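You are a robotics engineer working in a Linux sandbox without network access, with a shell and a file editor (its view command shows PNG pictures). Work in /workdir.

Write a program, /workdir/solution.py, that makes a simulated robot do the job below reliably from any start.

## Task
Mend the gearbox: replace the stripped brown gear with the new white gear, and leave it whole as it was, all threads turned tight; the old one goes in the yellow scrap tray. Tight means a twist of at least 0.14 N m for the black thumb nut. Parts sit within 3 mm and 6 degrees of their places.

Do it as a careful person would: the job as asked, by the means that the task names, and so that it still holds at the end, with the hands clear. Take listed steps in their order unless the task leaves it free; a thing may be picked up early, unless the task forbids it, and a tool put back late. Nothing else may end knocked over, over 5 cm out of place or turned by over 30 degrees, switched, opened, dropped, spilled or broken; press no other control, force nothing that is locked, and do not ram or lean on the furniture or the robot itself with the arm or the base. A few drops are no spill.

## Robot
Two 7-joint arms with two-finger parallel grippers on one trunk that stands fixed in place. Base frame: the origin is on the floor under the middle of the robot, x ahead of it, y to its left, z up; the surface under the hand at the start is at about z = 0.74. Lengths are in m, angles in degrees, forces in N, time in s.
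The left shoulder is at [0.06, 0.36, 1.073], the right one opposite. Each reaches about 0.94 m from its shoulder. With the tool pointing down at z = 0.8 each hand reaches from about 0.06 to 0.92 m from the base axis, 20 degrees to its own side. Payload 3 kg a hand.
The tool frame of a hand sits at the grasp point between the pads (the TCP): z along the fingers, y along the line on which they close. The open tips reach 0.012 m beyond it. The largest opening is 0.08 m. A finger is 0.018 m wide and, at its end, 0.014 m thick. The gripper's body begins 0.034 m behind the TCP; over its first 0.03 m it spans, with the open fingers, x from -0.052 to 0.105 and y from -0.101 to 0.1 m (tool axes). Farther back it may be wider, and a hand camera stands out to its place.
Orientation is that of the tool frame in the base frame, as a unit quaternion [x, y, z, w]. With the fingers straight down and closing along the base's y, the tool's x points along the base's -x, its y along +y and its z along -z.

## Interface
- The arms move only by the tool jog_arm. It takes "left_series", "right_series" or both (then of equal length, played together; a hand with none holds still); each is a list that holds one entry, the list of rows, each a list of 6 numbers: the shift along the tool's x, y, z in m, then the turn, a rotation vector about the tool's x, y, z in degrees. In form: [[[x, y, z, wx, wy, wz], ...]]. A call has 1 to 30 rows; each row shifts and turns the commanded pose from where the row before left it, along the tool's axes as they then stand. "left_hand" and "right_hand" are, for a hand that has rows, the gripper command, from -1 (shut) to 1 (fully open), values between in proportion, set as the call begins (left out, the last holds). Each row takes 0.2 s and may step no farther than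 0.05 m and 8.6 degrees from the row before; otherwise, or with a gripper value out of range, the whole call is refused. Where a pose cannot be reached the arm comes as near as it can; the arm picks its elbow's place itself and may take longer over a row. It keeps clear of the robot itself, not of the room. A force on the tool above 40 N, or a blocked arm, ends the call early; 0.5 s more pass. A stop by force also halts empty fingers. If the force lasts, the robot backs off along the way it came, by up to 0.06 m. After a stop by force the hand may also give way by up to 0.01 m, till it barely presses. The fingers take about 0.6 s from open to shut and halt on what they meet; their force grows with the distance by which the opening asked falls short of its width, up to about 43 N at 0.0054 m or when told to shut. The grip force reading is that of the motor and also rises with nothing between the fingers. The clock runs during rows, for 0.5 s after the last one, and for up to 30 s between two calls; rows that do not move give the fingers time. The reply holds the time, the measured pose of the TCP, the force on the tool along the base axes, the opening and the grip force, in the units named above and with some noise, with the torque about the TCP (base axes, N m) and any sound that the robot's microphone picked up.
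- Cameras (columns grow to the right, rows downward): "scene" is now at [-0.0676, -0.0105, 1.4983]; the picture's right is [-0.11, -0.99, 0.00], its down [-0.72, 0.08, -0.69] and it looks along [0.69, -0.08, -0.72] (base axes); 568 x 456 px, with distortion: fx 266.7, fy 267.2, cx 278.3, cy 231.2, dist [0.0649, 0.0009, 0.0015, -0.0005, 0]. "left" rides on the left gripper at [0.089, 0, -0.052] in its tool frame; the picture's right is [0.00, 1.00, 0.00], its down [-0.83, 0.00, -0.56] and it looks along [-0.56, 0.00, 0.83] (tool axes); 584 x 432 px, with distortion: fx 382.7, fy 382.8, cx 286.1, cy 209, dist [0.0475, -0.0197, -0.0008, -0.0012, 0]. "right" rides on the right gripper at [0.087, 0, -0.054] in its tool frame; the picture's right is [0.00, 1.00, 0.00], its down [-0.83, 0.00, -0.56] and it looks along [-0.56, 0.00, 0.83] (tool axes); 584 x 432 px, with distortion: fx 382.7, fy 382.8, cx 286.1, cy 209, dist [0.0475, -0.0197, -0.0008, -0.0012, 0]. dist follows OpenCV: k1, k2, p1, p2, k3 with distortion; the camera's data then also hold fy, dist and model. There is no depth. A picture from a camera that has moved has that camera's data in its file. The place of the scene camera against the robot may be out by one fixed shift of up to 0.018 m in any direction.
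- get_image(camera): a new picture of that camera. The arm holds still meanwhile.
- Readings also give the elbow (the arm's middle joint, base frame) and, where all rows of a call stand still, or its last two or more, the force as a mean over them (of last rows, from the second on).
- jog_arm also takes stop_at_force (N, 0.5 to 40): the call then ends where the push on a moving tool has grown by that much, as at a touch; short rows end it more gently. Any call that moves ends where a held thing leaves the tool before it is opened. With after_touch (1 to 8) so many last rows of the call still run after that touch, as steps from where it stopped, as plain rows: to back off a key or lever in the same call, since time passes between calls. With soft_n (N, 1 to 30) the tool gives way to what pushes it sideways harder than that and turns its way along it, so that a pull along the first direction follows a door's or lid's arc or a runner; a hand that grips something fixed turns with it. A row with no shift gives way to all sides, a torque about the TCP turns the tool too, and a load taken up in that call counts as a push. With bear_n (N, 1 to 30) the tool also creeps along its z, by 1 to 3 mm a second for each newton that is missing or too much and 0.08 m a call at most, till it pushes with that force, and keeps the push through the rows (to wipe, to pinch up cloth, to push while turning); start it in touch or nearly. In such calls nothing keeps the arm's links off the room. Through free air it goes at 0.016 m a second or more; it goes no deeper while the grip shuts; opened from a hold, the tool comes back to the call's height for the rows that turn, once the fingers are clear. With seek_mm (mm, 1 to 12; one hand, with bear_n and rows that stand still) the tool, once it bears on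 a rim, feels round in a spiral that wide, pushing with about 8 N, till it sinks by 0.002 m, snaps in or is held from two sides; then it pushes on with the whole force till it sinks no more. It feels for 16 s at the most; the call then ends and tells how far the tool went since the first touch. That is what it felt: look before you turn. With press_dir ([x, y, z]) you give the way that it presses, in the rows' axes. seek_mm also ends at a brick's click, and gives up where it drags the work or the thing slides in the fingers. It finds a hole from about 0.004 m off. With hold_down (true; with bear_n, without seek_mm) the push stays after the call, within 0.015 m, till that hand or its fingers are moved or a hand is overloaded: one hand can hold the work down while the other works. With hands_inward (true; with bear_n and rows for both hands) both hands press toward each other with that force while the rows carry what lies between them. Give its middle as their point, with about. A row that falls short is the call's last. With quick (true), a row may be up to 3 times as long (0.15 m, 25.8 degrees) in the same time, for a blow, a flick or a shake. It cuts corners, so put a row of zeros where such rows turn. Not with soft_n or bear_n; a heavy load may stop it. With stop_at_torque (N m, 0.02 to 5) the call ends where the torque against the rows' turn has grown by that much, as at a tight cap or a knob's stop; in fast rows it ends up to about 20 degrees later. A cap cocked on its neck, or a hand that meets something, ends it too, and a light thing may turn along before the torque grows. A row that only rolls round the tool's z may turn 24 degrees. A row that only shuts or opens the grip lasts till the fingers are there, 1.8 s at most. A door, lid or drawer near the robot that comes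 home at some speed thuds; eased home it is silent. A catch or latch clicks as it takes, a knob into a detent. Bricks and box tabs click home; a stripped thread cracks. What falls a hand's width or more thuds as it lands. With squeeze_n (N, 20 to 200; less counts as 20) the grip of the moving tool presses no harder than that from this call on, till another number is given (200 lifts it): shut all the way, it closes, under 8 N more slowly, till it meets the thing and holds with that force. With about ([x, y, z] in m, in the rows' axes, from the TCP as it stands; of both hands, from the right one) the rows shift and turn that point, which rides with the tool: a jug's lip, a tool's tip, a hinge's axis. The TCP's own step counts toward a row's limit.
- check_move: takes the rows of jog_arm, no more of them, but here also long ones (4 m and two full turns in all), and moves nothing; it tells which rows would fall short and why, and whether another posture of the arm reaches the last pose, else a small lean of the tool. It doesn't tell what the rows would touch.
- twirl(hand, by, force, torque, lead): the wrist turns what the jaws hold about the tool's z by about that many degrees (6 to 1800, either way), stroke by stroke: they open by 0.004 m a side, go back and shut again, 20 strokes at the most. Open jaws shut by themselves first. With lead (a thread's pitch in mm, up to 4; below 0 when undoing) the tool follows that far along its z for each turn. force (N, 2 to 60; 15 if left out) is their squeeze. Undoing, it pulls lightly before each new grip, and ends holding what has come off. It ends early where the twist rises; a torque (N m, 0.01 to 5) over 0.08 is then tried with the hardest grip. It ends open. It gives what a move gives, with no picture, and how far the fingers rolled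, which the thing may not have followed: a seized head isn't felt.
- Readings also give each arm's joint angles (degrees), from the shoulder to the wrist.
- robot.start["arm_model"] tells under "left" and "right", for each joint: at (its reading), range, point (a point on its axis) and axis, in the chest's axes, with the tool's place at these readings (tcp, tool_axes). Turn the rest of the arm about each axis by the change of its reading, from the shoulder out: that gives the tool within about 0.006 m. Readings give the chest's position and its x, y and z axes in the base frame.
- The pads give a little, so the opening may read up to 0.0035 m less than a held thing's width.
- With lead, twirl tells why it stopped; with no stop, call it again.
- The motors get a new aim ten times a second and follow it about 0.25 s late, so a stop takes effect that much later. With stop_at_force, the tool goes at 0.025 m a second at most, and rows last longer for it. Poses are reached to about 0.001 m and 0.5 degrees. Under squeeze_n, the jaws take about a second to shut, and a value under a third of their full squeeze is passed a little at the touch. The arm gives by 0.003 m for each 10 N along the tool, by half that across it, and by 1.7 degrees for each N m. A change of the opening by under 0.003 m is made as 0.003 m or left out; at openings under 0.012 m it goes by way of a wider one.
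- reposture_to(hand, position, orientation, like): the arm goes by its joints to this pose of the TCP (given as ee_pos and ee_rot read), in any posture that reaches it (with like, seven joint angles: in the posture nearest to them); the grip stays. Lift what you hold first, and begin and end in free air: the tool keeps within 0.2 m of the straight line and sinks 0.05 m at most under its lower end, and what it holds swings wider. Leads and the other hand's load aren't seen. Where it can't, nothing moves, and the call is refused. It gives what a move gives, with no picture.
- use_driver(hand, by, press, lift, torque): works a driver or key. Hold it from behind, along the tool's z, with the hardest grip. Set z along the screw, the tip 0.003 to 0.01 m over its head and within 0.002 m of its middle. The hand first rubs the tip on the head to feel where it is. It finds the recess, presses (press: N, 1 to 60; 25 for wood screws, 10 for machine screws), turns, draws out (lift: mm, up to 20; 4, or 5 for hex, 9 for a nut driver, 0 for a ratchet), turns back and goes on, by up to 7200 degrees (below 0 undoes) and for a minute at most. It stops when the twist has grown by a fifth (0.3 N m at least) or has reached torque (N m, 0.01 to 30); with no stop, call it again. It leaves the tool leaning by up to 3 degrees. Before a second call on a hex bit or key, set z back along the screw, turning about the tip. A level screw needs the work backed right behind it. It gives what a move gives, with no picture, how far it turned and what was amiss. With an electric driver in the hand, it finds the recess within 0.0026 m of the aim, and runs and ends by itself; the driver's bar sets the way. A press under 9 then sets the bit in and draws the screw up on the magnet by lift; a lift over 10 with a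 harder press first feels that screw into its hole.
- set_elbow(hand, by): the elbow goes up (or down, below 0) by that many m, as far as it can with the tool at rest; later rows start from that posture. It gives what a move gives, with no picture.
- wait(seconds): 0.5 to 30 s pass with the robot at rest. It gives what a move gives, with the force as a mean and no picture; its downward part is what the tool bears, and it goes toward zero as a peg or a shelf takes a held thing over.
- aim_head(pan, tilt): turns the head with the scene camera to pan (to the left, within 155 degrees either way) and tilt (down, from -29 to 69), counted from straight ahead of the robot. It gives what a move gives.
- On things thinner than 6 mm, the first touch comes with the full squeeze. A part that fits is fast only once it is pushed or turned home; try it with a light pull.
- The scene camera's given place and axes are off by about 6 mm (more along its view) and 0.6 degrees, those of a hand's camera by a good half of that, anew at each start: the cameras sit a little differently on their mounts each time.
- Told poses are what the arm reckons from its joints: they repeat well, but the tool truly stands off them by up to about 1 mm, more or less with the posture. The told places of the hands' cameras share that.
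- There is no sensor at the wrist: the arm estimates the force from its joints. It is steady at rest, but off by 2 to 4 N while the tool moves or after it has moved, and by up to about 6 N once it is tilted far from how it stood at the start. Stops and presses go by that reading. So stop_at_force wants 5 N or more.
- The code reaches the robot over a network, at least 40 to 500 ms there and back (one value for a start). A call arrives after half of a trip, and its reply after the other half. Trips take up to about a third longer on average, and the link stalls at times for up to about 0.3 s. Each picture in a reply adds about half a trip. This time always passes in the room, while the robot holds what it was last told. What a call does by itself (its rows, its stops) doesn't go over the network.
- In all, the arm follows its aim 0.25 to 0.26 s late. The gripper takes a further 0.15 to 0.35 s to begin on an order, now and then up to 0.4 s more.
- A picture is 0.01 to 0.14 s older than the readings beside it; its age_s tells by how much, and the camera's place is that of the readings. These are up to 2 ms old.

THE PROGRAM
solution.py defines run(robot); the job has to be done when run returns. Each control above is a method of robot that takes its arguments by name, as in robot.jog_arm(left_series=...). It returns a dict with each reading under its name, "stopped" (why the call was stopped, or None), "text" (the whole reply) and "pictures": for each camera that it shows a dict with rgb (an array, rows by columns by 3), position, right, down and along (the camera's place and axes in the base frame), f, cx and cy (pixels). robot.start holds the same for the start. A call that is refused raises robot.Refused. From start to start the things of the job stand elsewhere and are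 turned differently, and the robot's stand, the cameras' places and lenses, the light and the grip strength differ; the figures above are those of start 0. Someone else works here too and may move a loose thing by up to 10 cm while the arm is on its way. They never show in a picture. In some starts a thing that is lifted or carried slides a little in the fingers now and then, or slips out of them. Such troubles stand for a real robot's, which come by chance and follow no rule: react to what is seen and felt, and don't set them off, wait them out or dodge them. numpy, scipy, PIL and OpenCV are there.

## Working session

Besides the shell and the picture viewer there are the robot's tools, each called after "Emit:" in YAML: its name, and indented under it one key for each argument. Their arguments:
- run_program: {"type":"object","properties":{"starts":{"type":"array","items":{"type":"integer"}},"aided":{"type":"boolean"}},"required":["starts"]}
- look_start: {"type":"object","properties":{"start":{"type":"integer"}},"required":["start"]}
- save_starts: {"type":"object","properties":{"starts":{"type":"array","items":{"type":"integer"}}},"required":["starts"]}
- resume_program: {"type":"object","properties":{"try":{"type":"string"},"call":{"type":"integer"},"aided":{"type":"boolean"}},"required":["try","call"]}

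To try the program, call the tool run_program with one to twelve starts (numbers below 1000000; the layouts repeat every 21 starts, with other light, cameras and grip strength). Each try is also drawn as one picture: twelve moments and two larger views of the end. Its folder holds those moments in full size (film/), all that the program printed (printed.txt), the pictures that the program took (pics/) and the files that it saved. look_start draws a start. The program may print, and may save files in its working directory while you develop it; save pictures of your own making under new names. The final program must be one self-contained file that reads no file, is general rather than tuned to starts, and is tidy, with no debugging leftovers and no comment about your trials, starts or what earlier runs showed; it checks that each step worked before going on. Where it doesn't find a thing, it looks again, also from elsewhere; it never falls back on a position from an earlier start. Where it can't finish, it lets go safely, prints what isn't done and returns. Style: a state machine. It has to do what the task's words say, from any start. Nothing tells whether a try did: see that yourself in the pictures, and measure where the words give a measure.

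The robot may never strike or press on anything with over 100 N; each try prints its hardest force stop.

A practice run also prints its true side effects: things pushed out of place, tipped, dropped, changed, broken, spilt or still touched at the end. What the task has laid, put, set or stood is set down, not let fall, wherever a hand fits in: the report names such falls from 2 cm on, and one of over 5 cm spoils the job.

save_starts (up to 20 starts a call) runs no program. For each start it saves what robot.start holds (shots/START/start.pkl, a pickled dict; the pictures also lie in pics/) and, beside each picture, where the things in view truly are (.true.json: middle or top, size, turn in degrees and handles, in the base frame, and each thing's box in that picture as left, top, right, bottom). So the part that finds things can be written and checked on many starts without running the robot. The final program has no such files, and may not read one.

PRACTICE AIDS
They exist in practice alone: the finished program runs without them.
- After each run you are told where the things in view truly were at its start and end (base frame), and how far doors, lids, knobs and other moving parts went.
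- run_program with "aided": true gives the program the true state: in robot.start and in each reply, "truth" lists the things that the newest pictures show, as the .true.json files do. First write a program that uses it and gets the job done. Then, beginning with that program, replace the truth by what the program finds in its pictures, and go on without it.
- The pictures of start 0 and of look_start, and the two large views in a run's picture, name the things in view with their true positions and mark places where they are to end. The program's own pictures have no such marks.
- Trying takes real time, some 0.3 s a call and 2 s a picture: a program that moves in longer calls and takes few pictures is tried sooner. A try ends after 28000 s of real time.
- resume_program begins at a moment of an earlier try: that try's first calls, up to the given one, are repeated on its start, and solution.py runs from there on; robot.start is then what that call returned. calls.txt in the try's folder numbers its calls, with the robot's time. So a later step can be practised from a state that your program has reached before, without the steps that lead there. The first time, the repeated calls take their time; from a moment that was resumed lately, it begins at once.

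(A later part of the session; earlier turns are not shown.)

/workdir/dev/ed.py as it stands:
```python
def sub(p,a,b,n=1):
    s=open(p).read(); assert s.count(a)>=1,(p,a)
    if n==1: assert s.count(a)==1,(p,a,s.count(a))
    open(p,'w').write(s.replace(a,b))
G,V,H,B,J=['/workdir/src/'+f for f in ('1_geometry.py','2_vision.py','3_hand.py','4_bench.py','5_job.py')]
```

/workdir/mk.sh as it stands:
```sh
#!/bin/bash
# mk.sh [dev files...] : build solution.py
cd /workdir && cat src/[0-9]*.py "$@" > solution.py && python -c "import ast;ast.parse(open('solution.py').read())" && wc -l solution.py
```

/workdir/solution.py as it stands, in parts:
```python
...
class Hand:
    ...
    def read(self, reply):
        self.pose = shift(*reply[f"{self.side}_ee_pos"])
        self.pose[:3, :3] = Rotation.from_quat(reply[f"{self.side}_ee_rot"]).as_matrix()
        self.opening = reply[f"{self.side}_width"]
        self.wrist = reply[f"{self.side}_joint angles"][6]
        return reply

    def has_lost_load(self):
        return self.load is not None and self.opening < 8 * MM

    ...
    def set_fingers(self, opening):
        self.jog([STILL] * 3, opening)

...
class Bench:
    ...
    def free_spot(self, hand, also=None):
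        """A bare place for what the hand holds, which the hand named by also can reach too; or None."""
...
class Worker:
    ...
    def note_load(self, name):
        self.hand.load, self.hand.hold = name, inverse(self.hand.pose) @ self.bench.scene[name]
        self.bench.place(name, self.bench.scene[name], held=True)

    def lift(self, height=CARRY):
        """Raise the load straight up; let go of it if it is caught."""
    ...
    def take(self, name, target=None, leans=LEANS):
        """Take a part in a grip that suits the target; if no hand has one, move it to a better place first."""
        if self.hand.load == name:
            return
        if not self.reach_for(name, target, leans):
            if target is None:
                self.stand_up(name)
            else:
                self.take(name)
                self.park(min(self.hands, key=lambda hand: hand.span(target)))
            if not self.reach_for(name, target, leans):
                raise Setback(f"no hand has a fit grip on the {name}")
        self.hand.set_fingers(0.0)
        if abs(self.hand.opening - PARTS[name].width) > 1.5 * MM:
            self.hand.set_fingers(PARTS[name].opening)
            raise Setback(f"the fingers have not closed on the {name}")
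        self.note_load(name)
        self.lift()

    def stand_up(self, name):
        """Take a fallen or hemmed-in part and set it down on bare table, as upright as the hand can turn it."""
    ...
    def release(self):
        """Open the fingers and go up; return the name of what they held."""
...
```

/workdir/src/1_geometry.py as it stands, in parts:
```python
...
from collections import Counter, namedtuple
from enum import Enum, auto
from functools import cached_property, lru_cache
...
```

Emit:
run_program:
  starts: [310,400,401,402,403,404,405,406,407,408,409,410]
  aided: true

```text
start 310: the program ran to its end; ended at 648 s after 147 calls; force stops 0; side effects: none; picture: runs/031_start310/film.png
truly, at the start (base frame, m): new white gear middle [0.747, 0.124, 0.751], turned 160.0 degrees; large green gear middle [0.785, 0.021, 0.766], turned -90.0 degrees; clear gearbox cover middle [0.785, 0.028, 0.788], turned -90.0 degrees; black thumb nut middle [0.785, -0.022, 0.79], turned -90.0 degrees; stripped brown gear middle [0.785, 0.052, 0.765], turned -90.0 degrees; scrap top [0.769, -0.217, 0.744], turned -121.0 degrees; yellow scrap tray middle [0.769, -0.217, 0.751], turned -121.0 degrees; cross screwdriver middle [0.895, -0.11, 0.755], turned -82.0 degrees; parts scale tare button middle [0.924, -0.325, 0.759], slid to -0.0 (shut 0.0, open 0.002)
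truly, at the end (base frame, m): new white gear middle [0.785, 0.052, 0.765], turned -122.0 degrees; large green gear middle [0.785, 0.021, 0.766], turned -90.0 degrees; clear gearbox cover middle [0.785, 0.028, 0.788], turned -90.0 degrees; stripped brown gear middle [0.768, -0.216, 0.755], turned -120.0 degrees; scrap top [0.77, -0.217, 0.744], turned -121.0 degrees
truly, parts that move: parts scale tare button slides from 0 (shut) to 2 (open) mm: -0 at the start, -0 to -0 on the way, -0 at the end; right carton flap turns from 180 (shut) to 0 (open) degrees: 38 at the start, 38 to 38 on the way, 38 at the end; belt speed dial turns from -120 (shut) to 120 (open) degrees: 0 at the start, 0 to 0 on the way, 0 at the end; belt toggle switch turns from 0 (shut) to 25 (open) degrees: 0 at the start, 0 to 0 on the way, 0 at the end
While trying to lay the thumb nut aside: the nut has slipped out of the fingers.
The gearbox is mended.
t 647.5

start 400: the program ran to its end; ended at 599 s after 144 calls; force stops 0; side effects: none; picture: runs/031_start400/film.png
truly, at the start (base frame, m): new white gear middle [0.674, 0.087, 0.751], turned 99.0 degrees; large green gear middle [0.785, 0.071, 0.766], turned -90.0 degrees; clear gearbox cover middle [0.785, 0.078, 0.788], turned -90.0 degrees; black thumb nut middle [0.785, 0.028, 0.79], turned -90.0 degrees; stripped brown gear middle [0.785, 0.102, 0.765], turned -90.0 degrees; scrap top [0.753, -0.12, 0.744], turned -60.0 degrees; yellow scrap tray middle [0.753, -0.12, 0.751], turned -60.0 degrees; front carton flap middle [0.928, 0.437, 0.825], turned to 25.0 degrees (shut 180.0, open 0.0); green block middle [0.893, 0.296, 0.752], turned -39.0 degrees; white block middle [0.888, 0.244,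 0.752], turned -22.0 degrees; orange block middle [0.893, 0.192, 0.752], turned -5.0 degrees
truly, at the end (base frame, m): new white gear middle [0.785, 0.102, 0.765], turned 172.0 degrees; large green gear middle [0.785, 0.071, 0.766], turned -105.0 degrees; clear gearbox cover middle [0.785, 0.078, 0.788], turned -90.0 degrees; black thumb nut middle [0.785, 0.028, 0.79], turned -96.0 degrees; stripped brown gear middle [0.751, -0.121, 0.755], turned -77.0 degrees; scrap top [0.753, -0.12, 0.744], turned -60.0 degrees
truly, parts that move: front carton flap turns from 180 (shut) to 0 (open) degrees: 25 at the start, 25 to 25 on the way, 25 at the end; belt speed dial turns from -120 (shut) to 120 (open) degrees: 0 at the start, 0 to 0 on the way, 0 at the end; belt toggle switch turns from 0 (shut) to 25 (open) degrees: 0 at the start, 0 to 0 on the way, 0 at the end; right carton flap turns from 180 (shut) to 0 (open) degrees: 38 at the start, 38 to 38 on the way, 38 at the end; parts scale tare button slides from 0 (shut) to 2 (open) mm: -0 at the start, -0 to -0 on the way, -0 at the end; back carton flap turns from 180 (shut) to 0 (open) degrees: 68 at the start, 68 to 68 on the way, 68 at the end
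While trying to take the cover off: the cover has slipped out of the fingers.
The gearbox is mended.
t 598.9

start 401: the program ran to its end; ended at 583 s after 147 calls; force stops 0; side effects: none; picture: runs/031_start401/film.png
truly, at the start (base frame, m): new white gear middle [0.711, 0.146, 0.751], turned -177.0 degrees; large green gear middle [0.735, -0.029, 0.766], turned -90.0 degrees; clear gearbox cover middle [0.735, -0.022, 0.788], turned -90.0 degrees; black thumb nut middle [0.735, -0.072, 0.79], turned -90.0 degrees; stripped brown gear middle [0.735, 0.002, 0.765], turned -90.0 degrees; scrap top [0.664, -0.164, 0.744], turned -90.0 degrees; front carton flap middle [0.878, 0.337, 0.825], turned to 25.0 degrees (shut 180.0, open 0.0); yellow scrap tray middle [0.664, -0.164, 0.751], turned -90.0 degrees; green block middle [0.843, 0.196, 0.752], turned -39.0 degrees; right carton flap middle [0.952, 0.256, 0.827], turned to 38.0 degrees (shut 180.0, open 0.0); white block middle [0.838, 0.144, 0.752], turned -22.0 degrees; red block middle [0.885, 0.2, 0.752], turned -90.0 degrees; orange block middle [0.843, 0.092, 0.752], turned -5.0 degrees; parts scale tare button middle [0.874, -0.375, 0.759], slid to -0.0 (shut 0.0, open 0.002); yellow block middle [0.89, 0.148, 0.752], turned -73.0 degrees
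truly, at the end (base frame, m): new white gear middle [0.735, 0.002, 0.765], turned 114.0 degrees; large green gear middle [0.735, -0.029, 0.766], turned -105.0 degrees; clear gearbox cover middle [0.735, -0.021, 0.788], turned -90.0 degrees; black thumb nut middle [0.735, -0.072, 0.79], turned 127.0 degrees; stripped brown gear middle [0.663, -0.163, 0.755], turned -106.0 degrees; scrap top [0.664, -0.164, 0.744], turned -90.0 degrees
truly, parts that move: front carton flap turns from 180 (shut) to 0 (open) degrees: 25 at the start, 25 to 25 on the way, 25 at the end; right carton flap turns from 180 (shut) to 0 (open) degrees: 38 at the start, 38 to 38 on the way, 38 at the end; parts scale tare button slides from 0 (shut) to 2 (open) mm: -0 at the start, -0 to -0 on the way, -0 at the end; belt speed dial turns from -120 (shut) to 120 (open) degrees: 0 at the start, 0 to 0 on the way, 0 at the end; belt toggle switch turns from 0 (shut) to 25 (open) degrees: 0 at the start, 0 to 0 on the way, 0 at the end
The gearbox is mended.
t 582.7

start 402: the program ran to its end; ended at 592 s after 141 calls; force stops 0; side effects: none; picture: runs/031_start402/film.png
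truly, at the start (base frame, m): new white gear middle [0.611, 0.022, 0.751], turned 83.0 degrees; large green gear middle [0.685, 0.071, 0.766], turned -90.0 degrees; clear gearbox cover middle [0.685, 0.078, 0.788], turned -90.0 degrees; black thumb nut middle [0.685, 0.028, 0.79], turned -90.0 degrees; stripped brown gear middle [0.685, 0.102, 0.765], turned -90.0 degrees; scrap top [0.64, -0.097, 0.744], turned -80.0 degrees; yellow scrap tray middle [0.64, -0.097, 0.751], turned -80.0 degrees; parts scale tare button middle [0.824, -0.275, 0.759], slid to -0.0 (shut 0.0, open 0.002); front carton flap middle [0.828, 0.437, 0.825], turned to 25.0 degrees (shut 180.0, open 0.0); cross screwdriver middle [0.795, -0.06, 0.755], turned -82.0 degrees; green block middle [0.793, 0.296, 0.752], turned -39.0 degrees; white block middle [0.788, 0.244, 0.752], turned -22.0 degrees; parts scale middle [0.91, -0.22, 0.749], turned -90.0 degrees; right carton flap middle [0.902, 0.356, 0.827], turned to 38.0 degrees (shut 180.0, open 0.0); orange block middle [0.793, 0.192, 0.752], turned -5.0 degrees; red block middle [0.835, 0.3, 0.752], turned -90.0 degrees
truly, at the end (base frame, m): new white gear middle [0.685, 0.102, 0.765], turned 97.0 degrees; large green gear middle [0.685, 0.071, 0.766], turned -60.0 degrees; clear gearbox cover middle [0.685, 0.079, 0.788], turned -90.0 degrees; black thumb nut middle [0.685, 0.028, 0.79], turned 121.0 degrees; stripped brown gear middle [0.64, -0.097, 0.755], turned -96.0 degrees; scrap top [0.641, -0.097, 0.744], turned -80.0 degrees
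truly, parts that move: parts scale tare button slides from 0 (shut) to 2 (open) mm: -0 at the start, -0 to -0 on the way, -0 at the end; front carton flap turns from 180 (shut) to 0 (open) degrees: 25 at the start, 25 to 25 on the way, 25 at the end; right carton flap turns from 180 (shut) to 0 (open) degrees: 38 at the start, 38 to 38 on the way, 38 at the end; belt speed dial turns from -120 (shut) to 120 (open) degrees: 0 at the start, 0 to 0 on the way, 0 at the end; belt toggle switch turns from 0 (shut) to 25 (open) degrees: 0 at the start, 0 to 0 on the way, 0 at the end
The gearbox is mended.
t 592.4

start 403: the program ran to its end; ended at 730 s after 180 calls; force stops 0; side effects: none; picture: runs/031_start403/film.png
truly, at the start (base frame, m): new white gear middle [0.728, -0.134, 0.751], turned 80.0 degrees; large green gear middle [0.735, 0.021, 0.766], turned -90.0 degrees; clear gearbox cover middle [0.735, 0.028, 0.788], turned -90.0 degrees; black thumb nut middle [0.735, -0.022, 0.79], turned -90.0 degrees; stripped brown gear middle [0.735, 0.052, 0.765], turned -90.0 degrees; scrap top [0.626, 0.052, 0.744], turned -131.0 degrees; yellow scrap tray middle [0.626, 0.052, 0.751], turned -131.0 degrees; white block middle [0.838, 0.194, 0.752], turned -22.0 degrees; green block middle [0.843, 0.246, 0.752], turned -39.0 degrees; front carton flap middle [0.878, 0.387, 0.825], turned to 25.0 degrees (shut 180.0, open 0.0); orange block middle [0.843, 0.142, 0.752], turned -5.0 degrees; parts scale tare button middle [0.874, -0.325, 0.759], slid to -0.0 (shut 0.0, open 0.002); red block middle [0.885, 0.25, 0.752], turned -90.0 degrees; yellow block middle [0.89, 0.198, 0.752], turned -73.0 degrees; right carton flap middle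 [0.952, 0.306, 0.827], turned to 38.0 degrees (shut 180.0, open 0.0); blue block middle [0.885, 0.146, 0.752], turned -56.0 degrees
truly, at the end (base frame, m): new white gear middle [0.735, 0.052, 0.765], turned 124.0 degrees; large green gear middle [0.735, 0.021, 0.766], turned -90.0 degrees; clear gearbox cover middle [0.735, 0.028, 0.788], turned -90.0 degrees; black thumb nut middle [0.735, -0.022, 0.79], turned 126.0 degrees; stripped brown gear middle [0.626, 0.054, 0.755], turned -25.0 degrees; scrap top [0.626, 0.052, 0.744], turned -131.0 degrees
truly, parts that move: front carton flap turns from 180 (shut) to 0 (open) degrees: 25 at the start, 25 to 25 on the way, 25 at the end; parts scale tare button slides from 0 (shut) to 2 (open) mm: -0 at the start, -0 to -0 on the way, -0 at the end; right carton flap turns from 180 (shut) to 0 (open) degrees: 38 at the start, 38 to 38 on the way, 38 at the end; belt speed dial turns from -120 (shut) to 120 (open) degrees: 0 at the start, 0 to 0 on the way, 0 at the end; belt toggle switch turns from 0 (shut) to 25 (open) degrees: 0 at the start, 0 to 0 on the way, 0 at the end
While trying to lay the thumb nut aside: the nut has slipped out of the fingers.
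While trying to lay the thumb nut aside: the nut has slipped out of the fingers.
The gearbox is mended.
t 729.4

start 404: the program ran to its end; ended at 619 s after 141 calls; force stops 0; side effects: none; picture: runs/031_start404/film.png
truly, at the start (base frame, m): new white gear middle [0.577, 0.015, 0.751], turned 48.0 degrees; large green gear middle [0.685, 0.071, 0.766], turned -90.0 degrees; clear gearbox cover middle [0.685, 0.078, 0.788], turned -90.0 degrees; black thumb nut middle [0.685, 0.028, 0.79], turned -90.0 degrees; stripped brown gear middle [0.685, 0.102, 0.765], turned -90.0 degrees; scrap top [0.575, -0.096, 0.744], turned -90.0 degrees; yellow scrap tray middle [0.575, -0.096, 0.751], turned -90.0 degrees; white block middle [0.788, 0.244, 0.752], turned -22.0 degrees; green block middle [0.793, 0.296, 0.752], turned -39.0 degrees; orange block middle [0.793, 0.192, 0.752], turned -5.0 degrees; front carton flap middle [0.828, 0.437, 0.825], turned to 25.0 degrees (shut 180.0, open 0.0); yellow block middle [0.84, 0.248, 0.752], turned -73.0 degrees; red block middle [0.835, 0.3, 0.752], turned -90.0 degrees; blue block middle [0.835, 0.196, 0.752], turned -56.0 degrees; right carton flap middle [0.902, 0.356, 0.827], turned to 38.0 degrees (shut 180.0, open 0.0); parts scale tare button middle [0.824, -0.275, 0.759], slid to -0.0 (shut 0.0, open 0.002)
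truly, at the end (base frame, m): new white gear middle [0.685, 0.102, 0.765], turned 41.0 degrees; large green gear middle [0.685, 0.071, 0.766], turned -45.0 degrees; clear gearbox cover middle [0.685, 0.079, 0.788], turned -90.0 degrees; black thumb nut middle [0.685, 0.028, 0.79], turned 144.0 degrees; stripped brown gear middle [0.574, -0.095, 0.755], turned -90.0 degrees; scrap top [0.575, -0.096, 0.744], turned -90.0 degrees
truly, parts that move: front carton flap turns from 180 (shut) to 0 (open) degrees: 25 at the start, 25 to 25 on the way, 25 at the end; right carton flap turns from 180 (shut) to 0 (open) degrees: 38 at the start, 38 to 38 on the way, 38 at the end; parts scale tare button slides from 0 (shut) to 2 (open) mm: -0 at the start, -0 to -0 on the way, -0 at the end; belt speed dial turns from -120 (shut) to 120 (open) degrees: 0 at the start, 0 to 0 on the way, 0 at the end; belt toggle switch turns from 0 (shut) to 25 (open) degrees: 0 at the start, 0 to 0 on the way, 0 at the end
The gearbox is mended.
t 619.4

start 405: the program ran to its end; ended at 747 s after 195 calls; force stops 0; side effects: none; picture: runs/031_start405/film.png
truly, at the start (base frame, m): new white gear middle [0.557, 0.082, 0.751], turned -173.0 degrees; large green gear middle [0.685, -0.029, 0.766], turned -90.0 degrees; clear gearbox cover middle [0.685, -0.022, 0.788], turned -90.0 degrees; black thumb nut middle [0.685, -0.072, 0.79], turned -90.0 degrees; stripped brown gear middle [0.685, 0.002, 0.765], turned -90.0 degrees; scrap top [0.575, -0.199, 0.744], turned -84.0 degrees; yellow scrap tray middle [0.575, -0.199, 0.751], turned -84.0 degrees; white block middle [0.788, 0.144, 0.752], turned -22.0 degrees; green block middle [0.793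, 0.196, 0.752], turned -39.0 degrees; orange block middle [0.793, 0.092, 0.752], turned -5.0 degrees; front carton flap middle [0.828, 0.337, 0.825], turned to 25.0 degrees (shut 180.0, open 0.0); blue block middle [0.835, 0.096, 0.752], turned -56.0 degrees; red block middle [0.835, 0.2, 0.752], turned -90.0 degrees; yellow block middle [0.84, 0.148, 0.752], turned -73.0 degrees; cross screwdriver middle [0.795, -0.16, 0.755], turned -82.0 degrees; right carton flap middle [0.902, 0.256, 0.827], turned to 38.0 degrees (shut 180.0, open 0.0)
truly, at the end (base frame, m): new white gear middle [0.685, 0.002, 0.765], turned -172.0 degrees; large green gear middle [0.685, -0.029, 0.766], turned -105.0 degrees; clear gearbox cover middle [0.685, -0.022, 0.788], turned -90.0 degrees; black thumb nut middle [0.685, -0.072, 0.79], turned -138.0 degrees; stripped brown gear middle [0.574, -0.198, 0.755], turned -117.0 degrees; scrap top [0.575, -0.199, 0.744], turned -84.0 degrees; yellow scrap tray middle [0.575, -0.199, 0.751], turned -84.0 degrees
truly, parts that move: front carton flap turns from 180 (shut) to 0 (open) degrees: 25 at the start, 25 to 25 on the way, 25 at the end; right carton flap turns from 180 (shut) to 0 (open) degrees: 38 at the start, 38 to 38 on the way, 38 at the end; belt speed dial turns from -120 (shut) to 120 (open) degrees: 0 at the start, 0 to 0 on the way, 0 at the end; belt toggle switch turns from 0 (shut) to 25 (open) degrees: 0 at the start, 0 to 0 on the way, 0 at the end; parts scale tare button slides from 0 (shut) to 2 (open) mm: -0 at the start, -0 to -0 on the way, -0 at the end
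While trying to start the thumb nut on its stud: the nut has slipped out of the fingers.
The gearbox is mended.
t 746.6

start 406: the program ran to its end; ended at 579 s after 144 calls; force stops 0; side effects: none; picture: runs/031_start406/film.png
truly, at the start (base frame, m): new white gear middle [0.643, 0.11, 0.751], turned -12.0 degrees; large green gear middle [0.685, -0.079, 0.766], turned -90.0 degrees; clear gearbox cover middle [0.685, -0.072, 0.788], turned -90.0 degrees; black thumb nut middle [0.685, -0.122, 0.79], turned -90.0 degrees; stripped brown gear middle [0.685, -0.048, 0.765], turned -90.0 degrees; scrap top [0.577, -0.054, 0.744], turned -157.0 degrees; cross screwdriver middle [0.795, -0.21, 0.755], turned -82.0 degrees; parts scale tare button middle [0.824, -0.425, 0.759], slid to -0.0 (shut 0.0, open 0.002); yellow scrap tray middle [0.577, -0.054, 0.751], turned -157.0 degrees; parts scale middle [0.91, -0.37, 0.749], turned -90.0 degrees; front carton flap middle [0.828, 0.287, 0.825], turned to 25.0 degrees (shut 180.0, open 0.0)
truly, at the end (base frame, m): new white gear middle [0.685, -0.048, 0.765], turned -8.0 degrees; large green gear middle [0.685, -0.079, 0.766], turned -105.0 degrees; clear gearbox cover middle [0.685, -0.071, 0.788], turned -90.0 degrees; black thumb nut middle [0.685, -0.122, 0.79], turned 137.0 degrees; stripped brown gear middle [0.576, -0.052, 0.755], turned -100.0 degrees; scrap top [0.577, -0.054, 0.744], turned -157.0 degrees
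truly, parts that move: parts scale tare button slides from 0 (shut) to 2 (open) mm: -0 at the start, -0 to -0 on the way, -0 at the end; front carton flap turns from 180 (shut) to 0 (open) degrees: 25 at the start, 25 to 25 on the way, 25 at the end; belt speed dial turns from -120 (shut) to 120 (open) degrees: 0 at the start, 0 to 0 on the way, 0 at the end; belt toggle switch turns from 0 (shut) to 25 (open) degrees: 0 at the start, 0 to 0 on the way, 0 at the end; right carton flap turns from 180 (shut) to 0 (open) degrees: 38 at the start, 38 to 38 on the way, 38 at the end
The gearbox is mended.
t 579.2

start 407: the program ran to its end; ended at 606 s after 139 calls; force stops 0; side effects: none; picture: runs/031_start407/film.png
truly, at the start (base frame, m): new white gear middle [0.604, 0.192, 0.751], turned 132.0 degrees; large green gear middle [0.685, 0.021, 0.766], turned -90.0 degrees; clear gearbox cover middle [0.685, 0.028, 0.788], turned -90.0 degrees; black thumb nut middle [0.685, -0.022, 0.79], turned -90.0 degrees; stripped brown gear middle [0.685, 0.052, 0.765], turned -90.0 degrees; scrap top [0.683, -0.157, 0.744], turned 174.0 degrees; yellow scrap tray middle [0.683, -0.157, 0.751], turned 174.0 degrees; parts scale tare button middle [0.824, -0.325, 0.759], slid to -0.0 (shut 0.0, open 0.002); cross screwdriver middle [0.795, -0.11, 0.755], turned -82.0 degrees; parts scale middle [0.91, -0.27, 0.749], turned -90.0 degrees; front carton flap middle [0.828, 0.387, 0.825], turned to 25.0 degrees (shut 180.0, open 0.0); green block middle [0.793, 0.246, 0.752], turned -39.0 degrees
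truly, at the end (base frame, m): new white gear middle [0.685, 0.052, 0.765], turned 115.0 degrees; large green gear middle [0.685, 0.021, 0.766], turned -30.0 degrees; clear gearbox cover middle [0.685, 0.029, 0.788], turned -90.0 degrees; stripped brown gear middle [0.683, -0.156, 0.755], turned -112.0 degrees; scrap top [0.683, -0.157, 0.744], turned 174.0 degrees
truly, parts that move: parts scale tare button slides from 0 (shut) to 2 (open) mm: -0 at the start, -0 to -0 on the way, -0 at the end; front carton flap turns from 180 (shut) to 0 (open) degrees: 25 at the start, 25 to 25 on the way, 25 at the end; belt speed dial turns from -120 (shut) to 120 (open) degrees: 0 at the start, 0 to 0 on the way, 0 at the end; belt toggle switch turns from 0 (shut) to 25 (open) degrees: 0 at the start, 0 to 0 on the way, 0 at the end; right carton flap turns from 180 (shut) to 0 (open) degrees: 38 at the start, 38 to 38 on the way, 38 at the end
The gearbox is mended.
t 605.9

start 408: the program ran to its end; ended at 583 s after 148 calls; force stops 0; side effects: none; picture: runs/031_start408/film.png
truly, at the start (base frame, m): new white gear middle [0.67, 0.067, 0.751], turned 10.0 degrees; large green gear middle [0.735, -0.079, 0.766], turned -90.0 degrees; clear gearbox cover middle [0.735, -0.072, 0.788], turned -90.0 degrees; black thumb nut middle [0.735, -0.122, 0.79], turned -90.0 degrees; stripped brown gear middle [0.735, -0.048, 0.765], turned -90.0 degrees; scrap top [0.655, -0.306, 0.744], turned -64.0 degrees; front carton flap middle [0.878, 0.287, 0.825], turned to 25.0 degrees (shut 180.0, open 0.0); green block middle [0.843, 0.146, 0.752], turned -39.0 degrees; white block middle [0.838, 0.094, 0.752], turned -22.0 degrees; orange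 block middle [0.843, 0.042, 0.752], turned -5.0 degrees; yellow scrap tray middle [0.655, -0.306, 0.751], turned -64.0 degrees; red block middle [0.885, 0.15, 0.752], turned -90.0 degrees; right carton flap middle [0.952, 0.206, 0.827], turned to 38.0 degrees (shut 180.0, open 0.0); yellow block middle [0.89, 0.098, 0.752], turned -73.0 degrees; blue block middle [0.885, 0.046, 0.752], turned -56.0 degrees; small carton middle [0.952, 0.287, 0.775], turned -90.0 degrees
truly, at the end (base frame, m): new white gear middle [0.735, -0.048, 0.765], turned 24.0 degrees; large green gear middle [0.735, -0.079, 0.766], turned -30.0 degrees; clear gearbox cover middle [0.735, -0.071, 0.788], turned -90.0 degrees; black thumb nut middle [0.735, -0.122, 0.79], turned 121.0 degrees; stripped brown gear middle [0.655, -0.306, 0.755], turned -121.0 degrees; scrap top [0.655, -0.306, 0.744], turned -64.0 degrees; yellow scrap tray middle [0.655, -0.306, 0.751], turned -64.0 degrees
truly, parts that move: front carton flap turns from 180 (shut) to 0 (open) degrees: 25 at the start, 25 to 25 on the way, 25 at the end; right carton flap turns from 180 (shut) to 0 (open) degrees: 38 at the start, 38 to 38 on the way, 38 at the end; belt speed dial turns from -120 (shut) to 120 (open) degrees: 0 at the start, 0 to 0 on the way, 0 at the end; belt toggle switch turns from 0 (shut) to 25 (open) degrees: 0 at the start, 0 to 0 on the way, 0 at the end; parts scale tare button slides from 0 (shut) to 2 (open) mm: -0 at the start, -0 to -0 on the way, -0 at the end
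While trying to fit the white gear: the fingers have not closed on the white gear.
The gearbox is mended.
t 582.6

start 409: the program ran to its end; ended at 615 s after 146 calls; force stops 0; side effects: none; picture: runs/031_start409/film.png
truly, at the start (base frame, m): new white gear middle [0.592, 0.201, 0.751], turned -4.0 degrees; large green gear middle [0.735, 0.071, 0.766], turned -90.0 degrees; clear gearbox cover middle [0.735, 0.078, 0.788], turned -90.0 degrees; black thumb nut middle [0.735, 0.028, 0.79], turned -90.0 degrees; stripped brown gear middle [0.735, 0.102, 0.765], turned -90.0 degrees; scrap top [0.71, -0.081, 0.744], turned -123.0 degrees; yellow scrap tray middle [0.71, -0.081, 0.751], turned -123.0 degrees; cross screwdriver middle [0.845, -0.06, 0.755], turned -82.0 degrees; parts scale tare button middle [0.874, -0.275, 0.759], slid to -0.0 (shut 0.0, open 0.002)
truly, at the end (base frame, m): new white gear middle [0.735, 0.102, 0.765], turned 49.0 degrees; large green gear middle [0.735, 0.071, 0.766], turned -105.0 degrees; clear gearbox cover middle [0.735, 0.078, 0.788], turned -90.0 degrees; black thumb nut middle [0.735, 0.028, 0.79], turned 45.0 degrees; stripped brown gear middle [0.709, -0.081, 0.755], turned -33.0 degrees; scrap top [0.71, -0.081, 0.744], turned -123.0 degrees
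truly, parts that move: parts scale tare button slides from 0 (shut) to 2 (open) mm: -0 at the start, -0 to -0 on the way, -0 at the end; belt speed dial turns from -120 (shut) to 120 (open) degrees: 0 at the start, 0 to 0 on the way, 0 at the end; belt toggle switch turns from 0 (shut) to 25 (open) degrees: 0 at the start, 0 to 0 on the way, 0 at the end; right carton flap turns from 180 (shut) to 0 (open) degrees: 38 at the start, 38 to 38 on the way, 38 at the end
The gearbox is mended.
t 615.3

start 410: the program ran to its end; ended at 612 s after 156 calls; force stops 0; side effects: none; picture: runs/031_start410/film.png
truly, at the start (base frame, m): new white gear middle [0.63, 0.034, 0.751], turned 157.0 degrees; large green gear middle [0.735, 0.071, 0.766], turned -90.0 degrees; clear gearbox cover middle [0.735, 0.078, 0.788], turned -90.0 degrees; black thumb nut middle [0.735, 0.028, 0.79], turned -90.0 degrees; stripped brown gear middle [0.735, 0.102, 0.765], turned -90.0 degrees; scrap top [0.631, -0.133, 0.744], turned -95.0 degrees; yellow scrap tray middle [0.631, -0.133, 0.751], turned -95.0 degrees; parts scale tare button middle [0.874, -0.275, 0.759], slid to -0.0 (shut 0.0, open 0.002); white block middle [0.838, 0.244, 0.752], turned -22.0 degrees; orange block middle [0.843, 0.192, 0.752], turned -5.0 degrees; green block middle [0.843, 0.296, 0.752], turned -39.0 degrees
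truly, at the end (base frame, m): new white gear middle [0.735, 0.102, 0.765], turned -156.0 degrees; large green gear middle [0.735, 0.071, 0.766], turned -120.0 degrees; clear gearbox cover middle [0.735, 0.078, 0.788], turned -90.0 degrees; black thumb nut middle [0.735, 0.028, 0.79], turned 60.0 degrees; stripped brown gear middle [0.63, -0.133, 0.755], turned -70.0 degrees; scrap top [0.631, -0.133, 0.744], turned -95.0 degrees
truly, parts that move: parts scale tare button slides from 0 (shut) to 2 (open) mm: -0 at the start, -0 to -0 on the way, -0 at the end; belt speed dial turns from -120 (shut) to 120 (open) degrees: 0 at the start, 0 to 0 on the way, 0 at the end; belt toggle switch turns from 0 (shut) to 25 (open) degrees: 0 at the start, 0 to 0 on the way, 0 at the end
While trying to put the brown gear in the tray: the brown gear has slipped out of the fingers.
The gearbox is mended.
t 611.9
```

```bash
cd /workdir && for s in 310 400 403 405 408 410; do echo "=== $s"; awk '/!!! EXC/{c=14; print prev2; print prev} c>0{print; c--} {prev2=prev; prev=$0}' runs/031_start$s/log.txt | cut -c1-190 | grep -v "^.*measure gearbox" | head -34; done
```

```text
=== 310
 233.0 #34    free_spot (710.0 -70.0 0.0 h15.8 t0.0) 0.1s
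 235.7 #35      jog_arm right_series=4 -> 710.1 -70.3 85.6 w=0.0 f=[-0.3, 0.2, -0.2] j7=3.7  
 235.7 #35  !!! EXC Setback('the nut has slipped out of the fingers')
 235.7 #35  STATE recover
 237.1 #36      jog_arm right_series=3 -> 709.9 -70.1 130.2 w=0.0 f=[-1.6, 0.6, -0.9] j7=4.2  
 238.9 #37      jog_arm right_series=5 right_hand=1.0 -> 672.9 -87.1 121.6 w=80.1 f=[-2.9, 1.3, -0.2] j7=-6.4  
 238.9 #38    LOOK v013 right (673.0 -87.2 121.7 h24.0 t21.9) load None
 242.5 #39      jog_arm right_series=11 right_hand=1.0 -> 710.7 -70.0 129.4 w=80.1 f=[-2.1, 0.7, 0.5] j7=50.4  
 242.5 #40    LOOK v014 right (710.5 -70.5 129.4 h-35.9 t0.3) load None
 247.0 #41      jog_arm right_series=16 right_hand=1.0 -> 710.5 -70.1 129.9 w=80.1 f=[-2.1, 0.9, -1.2] j7=-59.2  
 247.0 #42    LOOK v015 right (709.9 -69.0 130.1 h83.8 t0.5) load None
 247.0 #42        contrast 0.97 sharp 0.77 (693.3 -3.4 -0.2 h28.3 t0.0)
 247.0 #42        votes 0.61 nut (693.3 -3.4 -0.2 h28.3 t0.0) tilt 0 TRUE(694 -3 0 y117 t0) 6.0s
 247.0 #42        measure nut 80 q=0.75 (693.4 -2.6 -0.1 h27.6 t0.0) from (693.3 -3.4 -0.2 h28.3 t0.0) TRUE(694 -3 0 y117 t0)
 247.0 #42      see nut True ['brown gear', 'green gear', 'cover'] 0.0s
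=== 400
 265.2 #47      jog_arm left_series=20 stop_at_force=7 -> 781.9 274.6 33.3 w=0.0 f=[-3.4, -0.8, 0.5] j7=7.6 STOP stopped in row 14 (left hand): the held thing left the tool; the commanded po
 265.2 #47  !!! EXC Setback('the cover has slipped out of the fingers')
 265.2 #47  STATE recover
 266.7 #48      jog_arm left_series=4 -> 782.1 274.4 81.4 w=0.0 f=[-1.8, 0.8, -0.1] j7=7.6  
 268.1 #49      jog_arm left_series=3 left_hand=1.0 -> 781.0 259.1 139.8 w=79.9 f=[-1.3, -0.6, -1.1] j7=1.7  
 268.1 #50    LOOK v016 left (781.5 259.2 139.8 h-7.9 t0.1) load None
 268.1 #50        measure cover 153 q=0.87 (781.7 255.0 0.1 h-0.0 t0.2) from (781.9 259.2 0.0 h0.5 t0.0) TRUE(782 261 0 y-90 t0)
 268.1 #50      see cover True ['brown gear', 'green gear'] 0.1s
 268.1 #50  STATE park_cover
 268.1 #50  STATE park_green
 268.1 #50    choose green gear 0.9 left (785.4 72.9 42.9 h-51.6 t0.1) 0.2s
 270.9 #51      jog_arm left_series=7 left_hand=-0.4 -> 785.1 72.4 88.1 w=23.8 f=[-2.1, 1.1, 0.1] j7=-25.5  
 270.9 #52    LOOK v017 left (785.8 72.8 87.7 h-51.6 t0.1) load None
=== 403
 251.8 #36      jog_arm left_series=20 stop_at_force=7 -> 650.5 -59.8 42.3 w=6.5 f=[-0.4, 0.8, 0.2] j7=42.7 STOP stopped in row 10 (left hand): the held thing left the tool; the commanded po
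 251.8 #36  !!! EXC Setback('the nut has slipped out of the fingers')
 251.8 #36  STATE recover
 253.3 #37      jog_arm left_series=4 -> 650.1 -60.0 86.7 w=0.0 f=[1.0, 0.2, -0.9] j7=42.7  
 257.2 #38      jog_arm left_series=15 -> 419.3 460.2 310.9 w=0.0 f=[0.3, -0.6, 0.3] j7=-6.5  
 260.3 #39      jog_arm right_series=12 right_hand=1.0 -> 613.5 -78.8 121.3 w=79.9 f=[-0.4, 0.0, 0.1] j7=15.7  
 260.3 #40    LOOK v013 right (613.2 -78.7 120.0 h27.0 t21.6) load None
 263.5 #41      jog_arm right_series=11 right_hand=1.0 -> 651.1 -59.7 130.4 w=79.9 f=[-0.9, 1.2, -1.9] j7=60.2  
 263.5 #42    LOOK v014 right (650.5 -59.6 130.5 h-33.1 t0.2) load None
 267.7 #43      jog_arm right_series=16 right_hand=1.0 -> 650.9 -59.8 131.3 w=79.9 f=[-1.2, 0.3, -1.5] j7=-49.2  
 267.7 #44    LOOK v015 right (651.2 -59.1 131.2 h86.8 t0.3) load None
 267.7 #44        contrast 0.98 sharp 0.87 (615.0 -63.7 13.3 h-10.8 t0.0)
 267.7 #44        votes 0.77 nut (615.0 -63.7 13.3 h-10.8 t0.0) tilt 180 TRUE(615 -63 0 y-153 t180) 4.5s
 276.1 #45      jog_arm right_series=7 right_hand=-0.2 -> 612.0 -73.7 82.1 w=32.0 f=[-0.5, 0.1, -1.0] j7=-69.9  
 281.6 #47      jog_arm right_series=3 right_hand=-1.0 -> 615.7 -63.5 16.9 w=0.0 f=[-1.1, -0.6, -0.1] j7=-71.2  
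 285.1 #48      jog_arm right_series=14 stop_at_force=12 -> 615.6 -63.2 86.4 w=0.0 f=[-1.2, -0.5, -1.8] j7=-68.2  
 285.1 #48  !!! EXC Setback('the nut has slipped out of the fingers')
 285.1 #48  STATE recover
 286.4 #49      jog_arm right_series=3 -> 615.7 -62.9 131.9 w=0.0 f=[-0.7, -1.5, -0.4] j7=-66.6  
 288.9 #50      jog_arm right_series=9 right_hand=1.0 -> 577.9 -82.5 122.1 w=79.9 f=[-1.4, 0.2, -1.2] j7=-10.2  
 288.9 #51    LOOK v016 right (578.1 -82.8 122.2 h28.1 t22.1) load None
 292.0 #52      jog_arm right_series=11 right_hand=1.0 -> 615.4 -63.9 130.0 w=79.9 f=[-2.3, 0.4, -2.5] j7=47.1  
 292.0 #53    LOOK v017 right (615.2 -63.9 129.9 h-31.7 t0.2) load None
 296.2 #54      jog_arm right_series=16 right_hand=1.0 -> 615.4 -63.9 129.7 w=79.9 f=[-0.8, 0.7, -0.9] j7=-62.6  
 296.2 #55    LOOK v018 right (615.4 -63.2 129.6 h87.9 t0.2) load None
 296.2 #55        contrast 0.96 sharp 0.86 (658.4 -108.0 13.4 h20.1 t0.0)
 296.2 #55        votes 0.78 nut (658.4 -108.0 13.4 h20.1 t0.0) tilt 180 TRUE(658 -108 0 y-159 t180) 4.7s
 304.8 #56      jog_arm right_series=6 right_hand=-0.2 -> 659.2 -117.6 82.1 w=31.7 f=[0.1, 0.6, -1.3] j7=-112.2  
 308.5 #57      jog_arm right_series=15 stop_at_force=8.0 -> 658.5 -108.7 17.8 w=31.7 f=[-0.6, 0.0, -1.4] j7=-115.4  
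=== 405
 408.9 #121     jog_arm right_series=14 stop_at_force=12 -> 599.5 -40.7 85.7 w=20.3 f=[0.1, 0.5, -1.9] j7=33.9  
 410.1 #122     jog_arm right_series=5 -> 644.5 -56.0 86.0 w=0.0 f=[-1.1, -0.2, -0.7] j7=21.8 STOP stopped in row 3 (right hand): the held thing left the tool; the commanded pose is now the 
 410.1 #122 !!! EXC Setback('the nut has slipped out of the fingers')
 410.1 #122 STATE recover
 411.4 #123     jog_arm right_series=3 -> 643.9 -55.8 130.4 w=0.0 f=[-2.5, -0.6, -0.4] j7=21.5  
 413.2 #124     jog_arm right_series=6 right_hand=1.0 -> 608.1 -76.3 123.0 w=79.6 f=[-0.4, 0.2, 0.2] j7=12.0  
 413.2 #125   LOOK v037 right (608.2 -76.1 123.6 h27.8 t21.7) load None
 416.4 #126     jog_arm right_series=11 right_hand=1.0 -> 643.8 -56.1 129.5 w=79.6 f=[-2.0, -0.4, -0.3] j7=59.1  
 416.4 #127   LOOK v038 right (643.7 -56.4 129.7 h-32.8 t0.5) load None
 420.6 #128     jog_arm right_series=16 right_hand=1.0 -> 644.8 -56.1 129.6 w=79.6 f=[-1.4, 0.2, -1.2] j7=-51.2  
 420.6 #129   LOOK v039 right (645.1 -55.2 129.9 h87.7 t0.4) load None
 420.6 #129       contrast 0.36 sharp 0.42 (652.5 -34.4 2.6 h33.6 t48.0)
 420.6 #129       votes 0.35 nut None TRUE(575 -41 0 y16 t180) 4.9s
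 429.2 #130     jog_arm right_series=12 right_hand=1.0 -> 603.8 -56.5 239.4 w=79.6 f=[-1.0, -0.4, 0.0] j7=31.3  
 429.2 #131   LOOK v040 right (603.7 -56.6 239.7 h0.0 t0.3) load None
=== 408
 312.8 #78      jog_arm right_series=3 right_hand=-1.0 -> 670.2 67.3 23.5 w=0.0 f=[-0.6, -1.7, 2.4] j7=13.8  
 314.4 #79      jog_arm right_series=3 right_hand=-0.4 -> 670.2 67.3 23.5 w=24.0 f=[-0.6, -1.6, 2.4] j7=13.8  
 314.4 #79  !!! EXC Setback('the fingers have not closed on the white gear')
 314.4 #79  STATE recover
 315.8 #80      jog_arm right_series=4 -> 670.3 67.3 81.7 w=24.0 f=[-0.5, -2.9, 0.1] j7=13.7  
 315.8 #80  STATE fit_white
 315.8 #80    choose white gear 0.3 right (670.5 67.3 23.5 h25.0 t0.1) 0.4s
 317.2 #81      jog_arm right_series=2 right_hand=-0.4 -> 670.2 67.4 82.1 w=24.0 f=[-0.6, -2.2, 1.8] j7=13.7  
 317.2 #82    LOOK v025 right (670.3 67.3 82.3 h25.1 t0.1) load None
 317.2 #82        measure white gear 218 q=0.85 (730.2 46.3 0.6 h0.7 t0.2) from (730.0 46.0 0.0 h-0.0 t0.0) TRUE(730 46 0 y9 t0)
 317.2 #82      see white gear True [] 0.2s
 317.2 #82    choose white gear 2.0 right (730.1 46.3 23.6 h21.2 t0.2) 0.5s
 319.3 #83      jog_arm right_series=3 right_hand=-0.4 -> 729.9 46.1 81.7 w=24.0 f=[-0.2, -0.2, -0.4] j7=12.2  
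 319.3 #84    LOOK v026 right (730.2 46.0 81.8 h21.4 t0.4) load None
=== 410
 304.2 #70      jog_arm left_series=12 stop_at_force=12 -> 734.5 102.5 93.8 w=12.2 f=[-0.9, 0.0, -0.4] j7=-61.4  
 305.8 #71      jog_arm left_series=10 -> 672.4 -38.0 94.8 w=0.0 f=[1.1, 1.0, -0.8] j7=-20.5 STOP stopped in row 6 (left hand): the held thing left the tool; the commanded pose is now the me
 305.8 #71  !!! EXC Setback('the brown gear has slipped out of the fingers')
 305.8 #71  STATE recover
 307.1 #72      jog_arm left_series=3 -> 672.3 -37.8 139.8 w=0.0 f=[1.1, 1.3, 0.5] j7=-20.8  
 308.8 #73      jog_arm left_series=5 left_hand=1.0 -> 673.0 -38.0 110.2 w=80.0 f=[0.9, 0.9, 0.0] j7=3.8  
 308.8 #74    LOOK v022 left (672.6 -37.7 110.5 h-33.0 t0.2) load None
 308.8 #74        measure brown gear 260 q=0.76 (675.6 1.3 0.1 h-4.2 t0.2) from (676.0 2.0 0.0 h-0.0 t0.0) TRUE(676 1 0 y-70 t0)
 308.8 #74      see brown gear True [] 0.2s
 308.8 #74  STATE scrap_brown
 313.0 #75      jog_arm left_series=15 -> 419.9 459.0 308.5 w=80.0 f=[2.3, 0.7, 0.5] j7=-10.3  
 316.0 #76      jog_arm right_series=11 right_hand=1.0 -> 629.5 -131.7 138.5 w=80.0 f=[0.4, -1.8, -0.5] j7=-0.8  
 316.0 #77    LOOK v023 right (629.8 -131.6 138.6 h21.9 t0.3) load None
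 316.0 #77        measure tray 80 q=0.72 (630.1 -131.7 -0.9 h85.2 t0.1) from (630.2 -131.6 -1.0 h85.2 t0.0) TRUE(631 -133 0 y-95 t0)
```

```bash
cd /workdir && cat dev/nutgap.py | head -30; for d in runs/031_*; do echo "$d $(grep -E 'twirl hand=[a-z]* by=1800' $d/log.txt | tail -1 | sed -e 's/.*STOP//' | cut -c1-110)"; done
```

```text
import re,sys
for d in sys.argv[1:]:
    on=False; out=[]
    for l in open(d+'/log.txt'):
        if 'STATE' in l: on='tighten' in l
        if not on: continue
        m=re.search(r'measure (gearbox|nut) \d+ q=(\S+) \(\S+ \S+ (\S+)',l)
        if m and m[1]=='gearbox': g=float(m[3])
        elif m:
            t=re.search(r'TRUE\(\S+ \S+ (\S+)',l); out.append(f"{float(m[3])-g-43:.1f}({int(t[1])-43 if t else '?'})")
        m=re.search(r'rolled: (\S+?)\.',l)
        if m: out.append(f"[{m[1]}{' STOP '+l.split('STOP')[1].split('[')[0][-22:] if 'STOP' in l else ''}]")
    print(d[5:],' '.join(out))
runs/031_start310  the twist at the wrist rose to the torque asked for ['fingers rolled: 501.0', 'strokes: 6']
runs/031_start400  the twist at the wrist rose to the torque asked for ['fingers rolled: 383.0', 'strokes: 5']
runs/031_start401  the twist at the wrist rose to the torque asked for ['fingers rolled: 499.0', 'strokes: 6']
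runs/031_start402  the twist at the wrist rose to the torque asked for ['fingers rolled: 495.0', 'strokes: 6']
runs/031_start403  the twist at the wrist rose to the torque asked for ['fingers rolled: 511.0', 'strokes: 6']
runs/031_start404  the twist at the wrist rose to the torque asked for ['fingers rolled: 654.0', 'strokes: 8']
runs/031_start405  the twist at the wrist rose to the torque asked for ['fingers rolled: 547.0', 'strokes: 6']
runs/031_start406  the twist at the wrist rose to the torque asked for ['fingers rolled: 416.0', 'strokes: 5']
runs/031_start407  the twist at the wrist rose to the torque asked for ['fingers rolled: 587.0', 'strokes: 6']
runs/031_start408  the twist at the wrist rose to the torque asked for ['fingers rolled: 460.0', 'strokes: 5']
runs/031_start409  the twist at the wrist rose to the torque asked for ['fingers rolled: 420.0', 'strokes: 5']
runs/031_start410  the twist at the wrist rose to the torque asked for ['fingers rolled: 431.0', 'strokes: 5']
```

View /workdir/runs/031_start310/film.png

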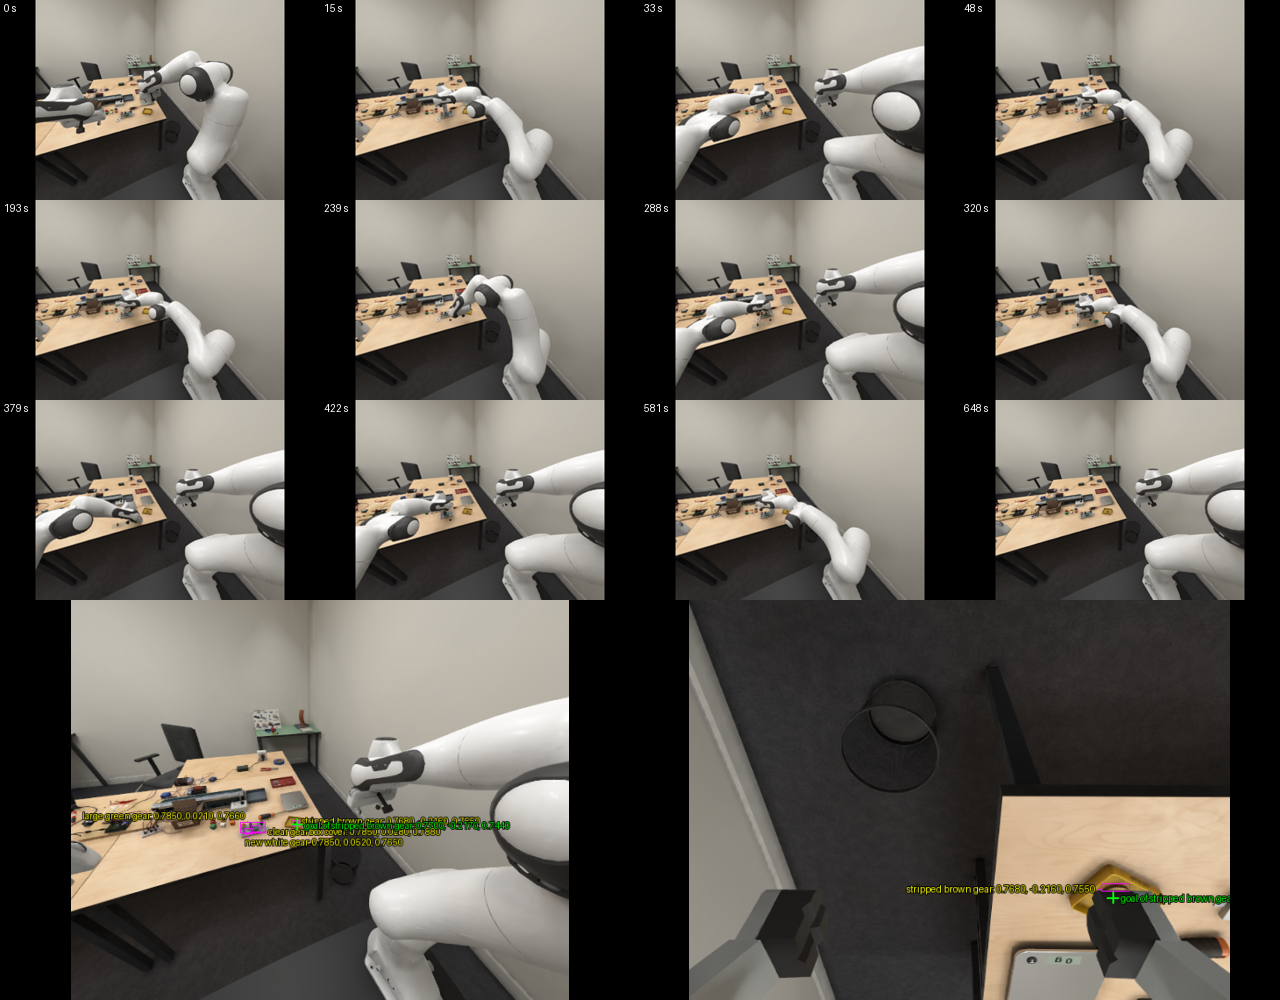

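```bash
cd /workdir && python - <<'EOF'
exec(open('dev/ed.py').read())
sub(J,'''        hand.set_fingers(0.0)
        self.note_load(name)
        self.lift()
        target = self.bench.free_spot(hand)
''','''        hand.set_fingers(0.0)
        self.note_load(name)
        if hand.has_lost_load():        # it is no longer there, and has to be looked for again
            self.release()
            return
        self.lift()
        target = self.bench.free_spot(hand)
''')
EOF
./mk.sh && python - <<'EOF'
import ast,re,collections
s=open('/workdir/solution.py').read(); t=ast.parse(s)
names=set()
for n in ast.walk(t):
    if isinstance(n,(ast.FunctionDef,ast.ClassDef)): names.add(n.name)
    if isinstance(n,ast.Name) and isinstance(n.ctx,ast.Store): names.add(n.id)
    if isinstance(n,ast.Attribute) and isinstance(n.ctx,ast.Store): names.add(n.attr)
    if isinstance(n,ast.arg): names.add(n.arg)
    if isinstance(n,(ast.Import,ast.ImportFrom)):
        for a in n.names: names.add(a.asname or a.name)
c=collections.Counter(re.findall(r'\w+',s))
print([n for n in names if c[n]<2])
print(re.findall(r'.*(?:truth|open\(|_log|debug|TODO).*',s))
EOF
python dev/nutgap.py runs/031_* | cut -c1-150
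```

```text
1646 solution.py
['inspect', 'fit_green', 'fit_nut', 'auto', 'scrap_brown', 'run', 'undo_nut', 'park_cover', 'park_green', 'park_nut', 'fit_cover', 'survey', 'fit_white']
[]
031_start310 3.9(4) [1000] 0.3(1) 1.8(1) [501 STOP  the torque asked for ] 0.3(0)
031_start400 3.8(4) [1100] 0.5(1) 0.8(1) [383 STOP  the torque asked for ] -0.6(0)
031_start401 4.2(4) [1010] 0.1(1) 0.9(1) [499 STOP  the torque asked for ] 0.0(0)
031_start402 3.5(4) [1010] 1.2(1) 0.5(1) [495 STOP  the torque asked for ] -0.4(0)
031_start403 3.8(4) [1010] 0.3(1) 1.3(1) [511 STOP  the torque asked for ] -0.3(0)
031_start404 3.2(4) [1010] -0.1(1) 0.5(1) [654 STOP  the torque asked for ] -0.3(0)
031_start405 4.7(4) [1020] 0.5(1) 0.8(1) [547 STOP  the torque asked for ] -0.6(0)
031_start406 4.0(4) [1030] 0.4(1) 1.1(1) [416 STOP  the torque asked for ] -0.1(0)
031_start407 3.4(4) [1020] 0.4(1) 0.9(1) [587 STOP  the torque asked for ] -0.2(0)
031_start408 3.2(4) [1020] 0.2(1) 0.9(1) [460 STOP  the torque asked for ] -1.2(0)
031_start409 3.9(4) [1110] 0.9(1) 0.3(1) [420 STOP  the torque asked for ] -0.6(0)
031_start410 3.8(4) [1110] 0.9(1) 0.7(1) [431 STOP  the torque asked for ] 0.0(0)
```

```bash
cd /workdir && sed -i 's/^from enum import Enum, auto$/from enum import Enum/' src/1_geometry.py && ./mk.sh && rm -rf src_v32 && cp -r src src_v32 && md5sum solution.py && tail -5 solution.py
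```

```text
1646 solution.py
638bb67ad0dca068745732a65d8eab40  solution.py
            ending()
        except (Setback, robot.Refused) as setback:
            print(f"While clearing up: {setback}.")
    undone = [step.value for step in list(State)[list(State).index(state):-1]]
    print("Not done: " + "; ".join(undone) + "." if undone else "The gearbox is mended.")
```

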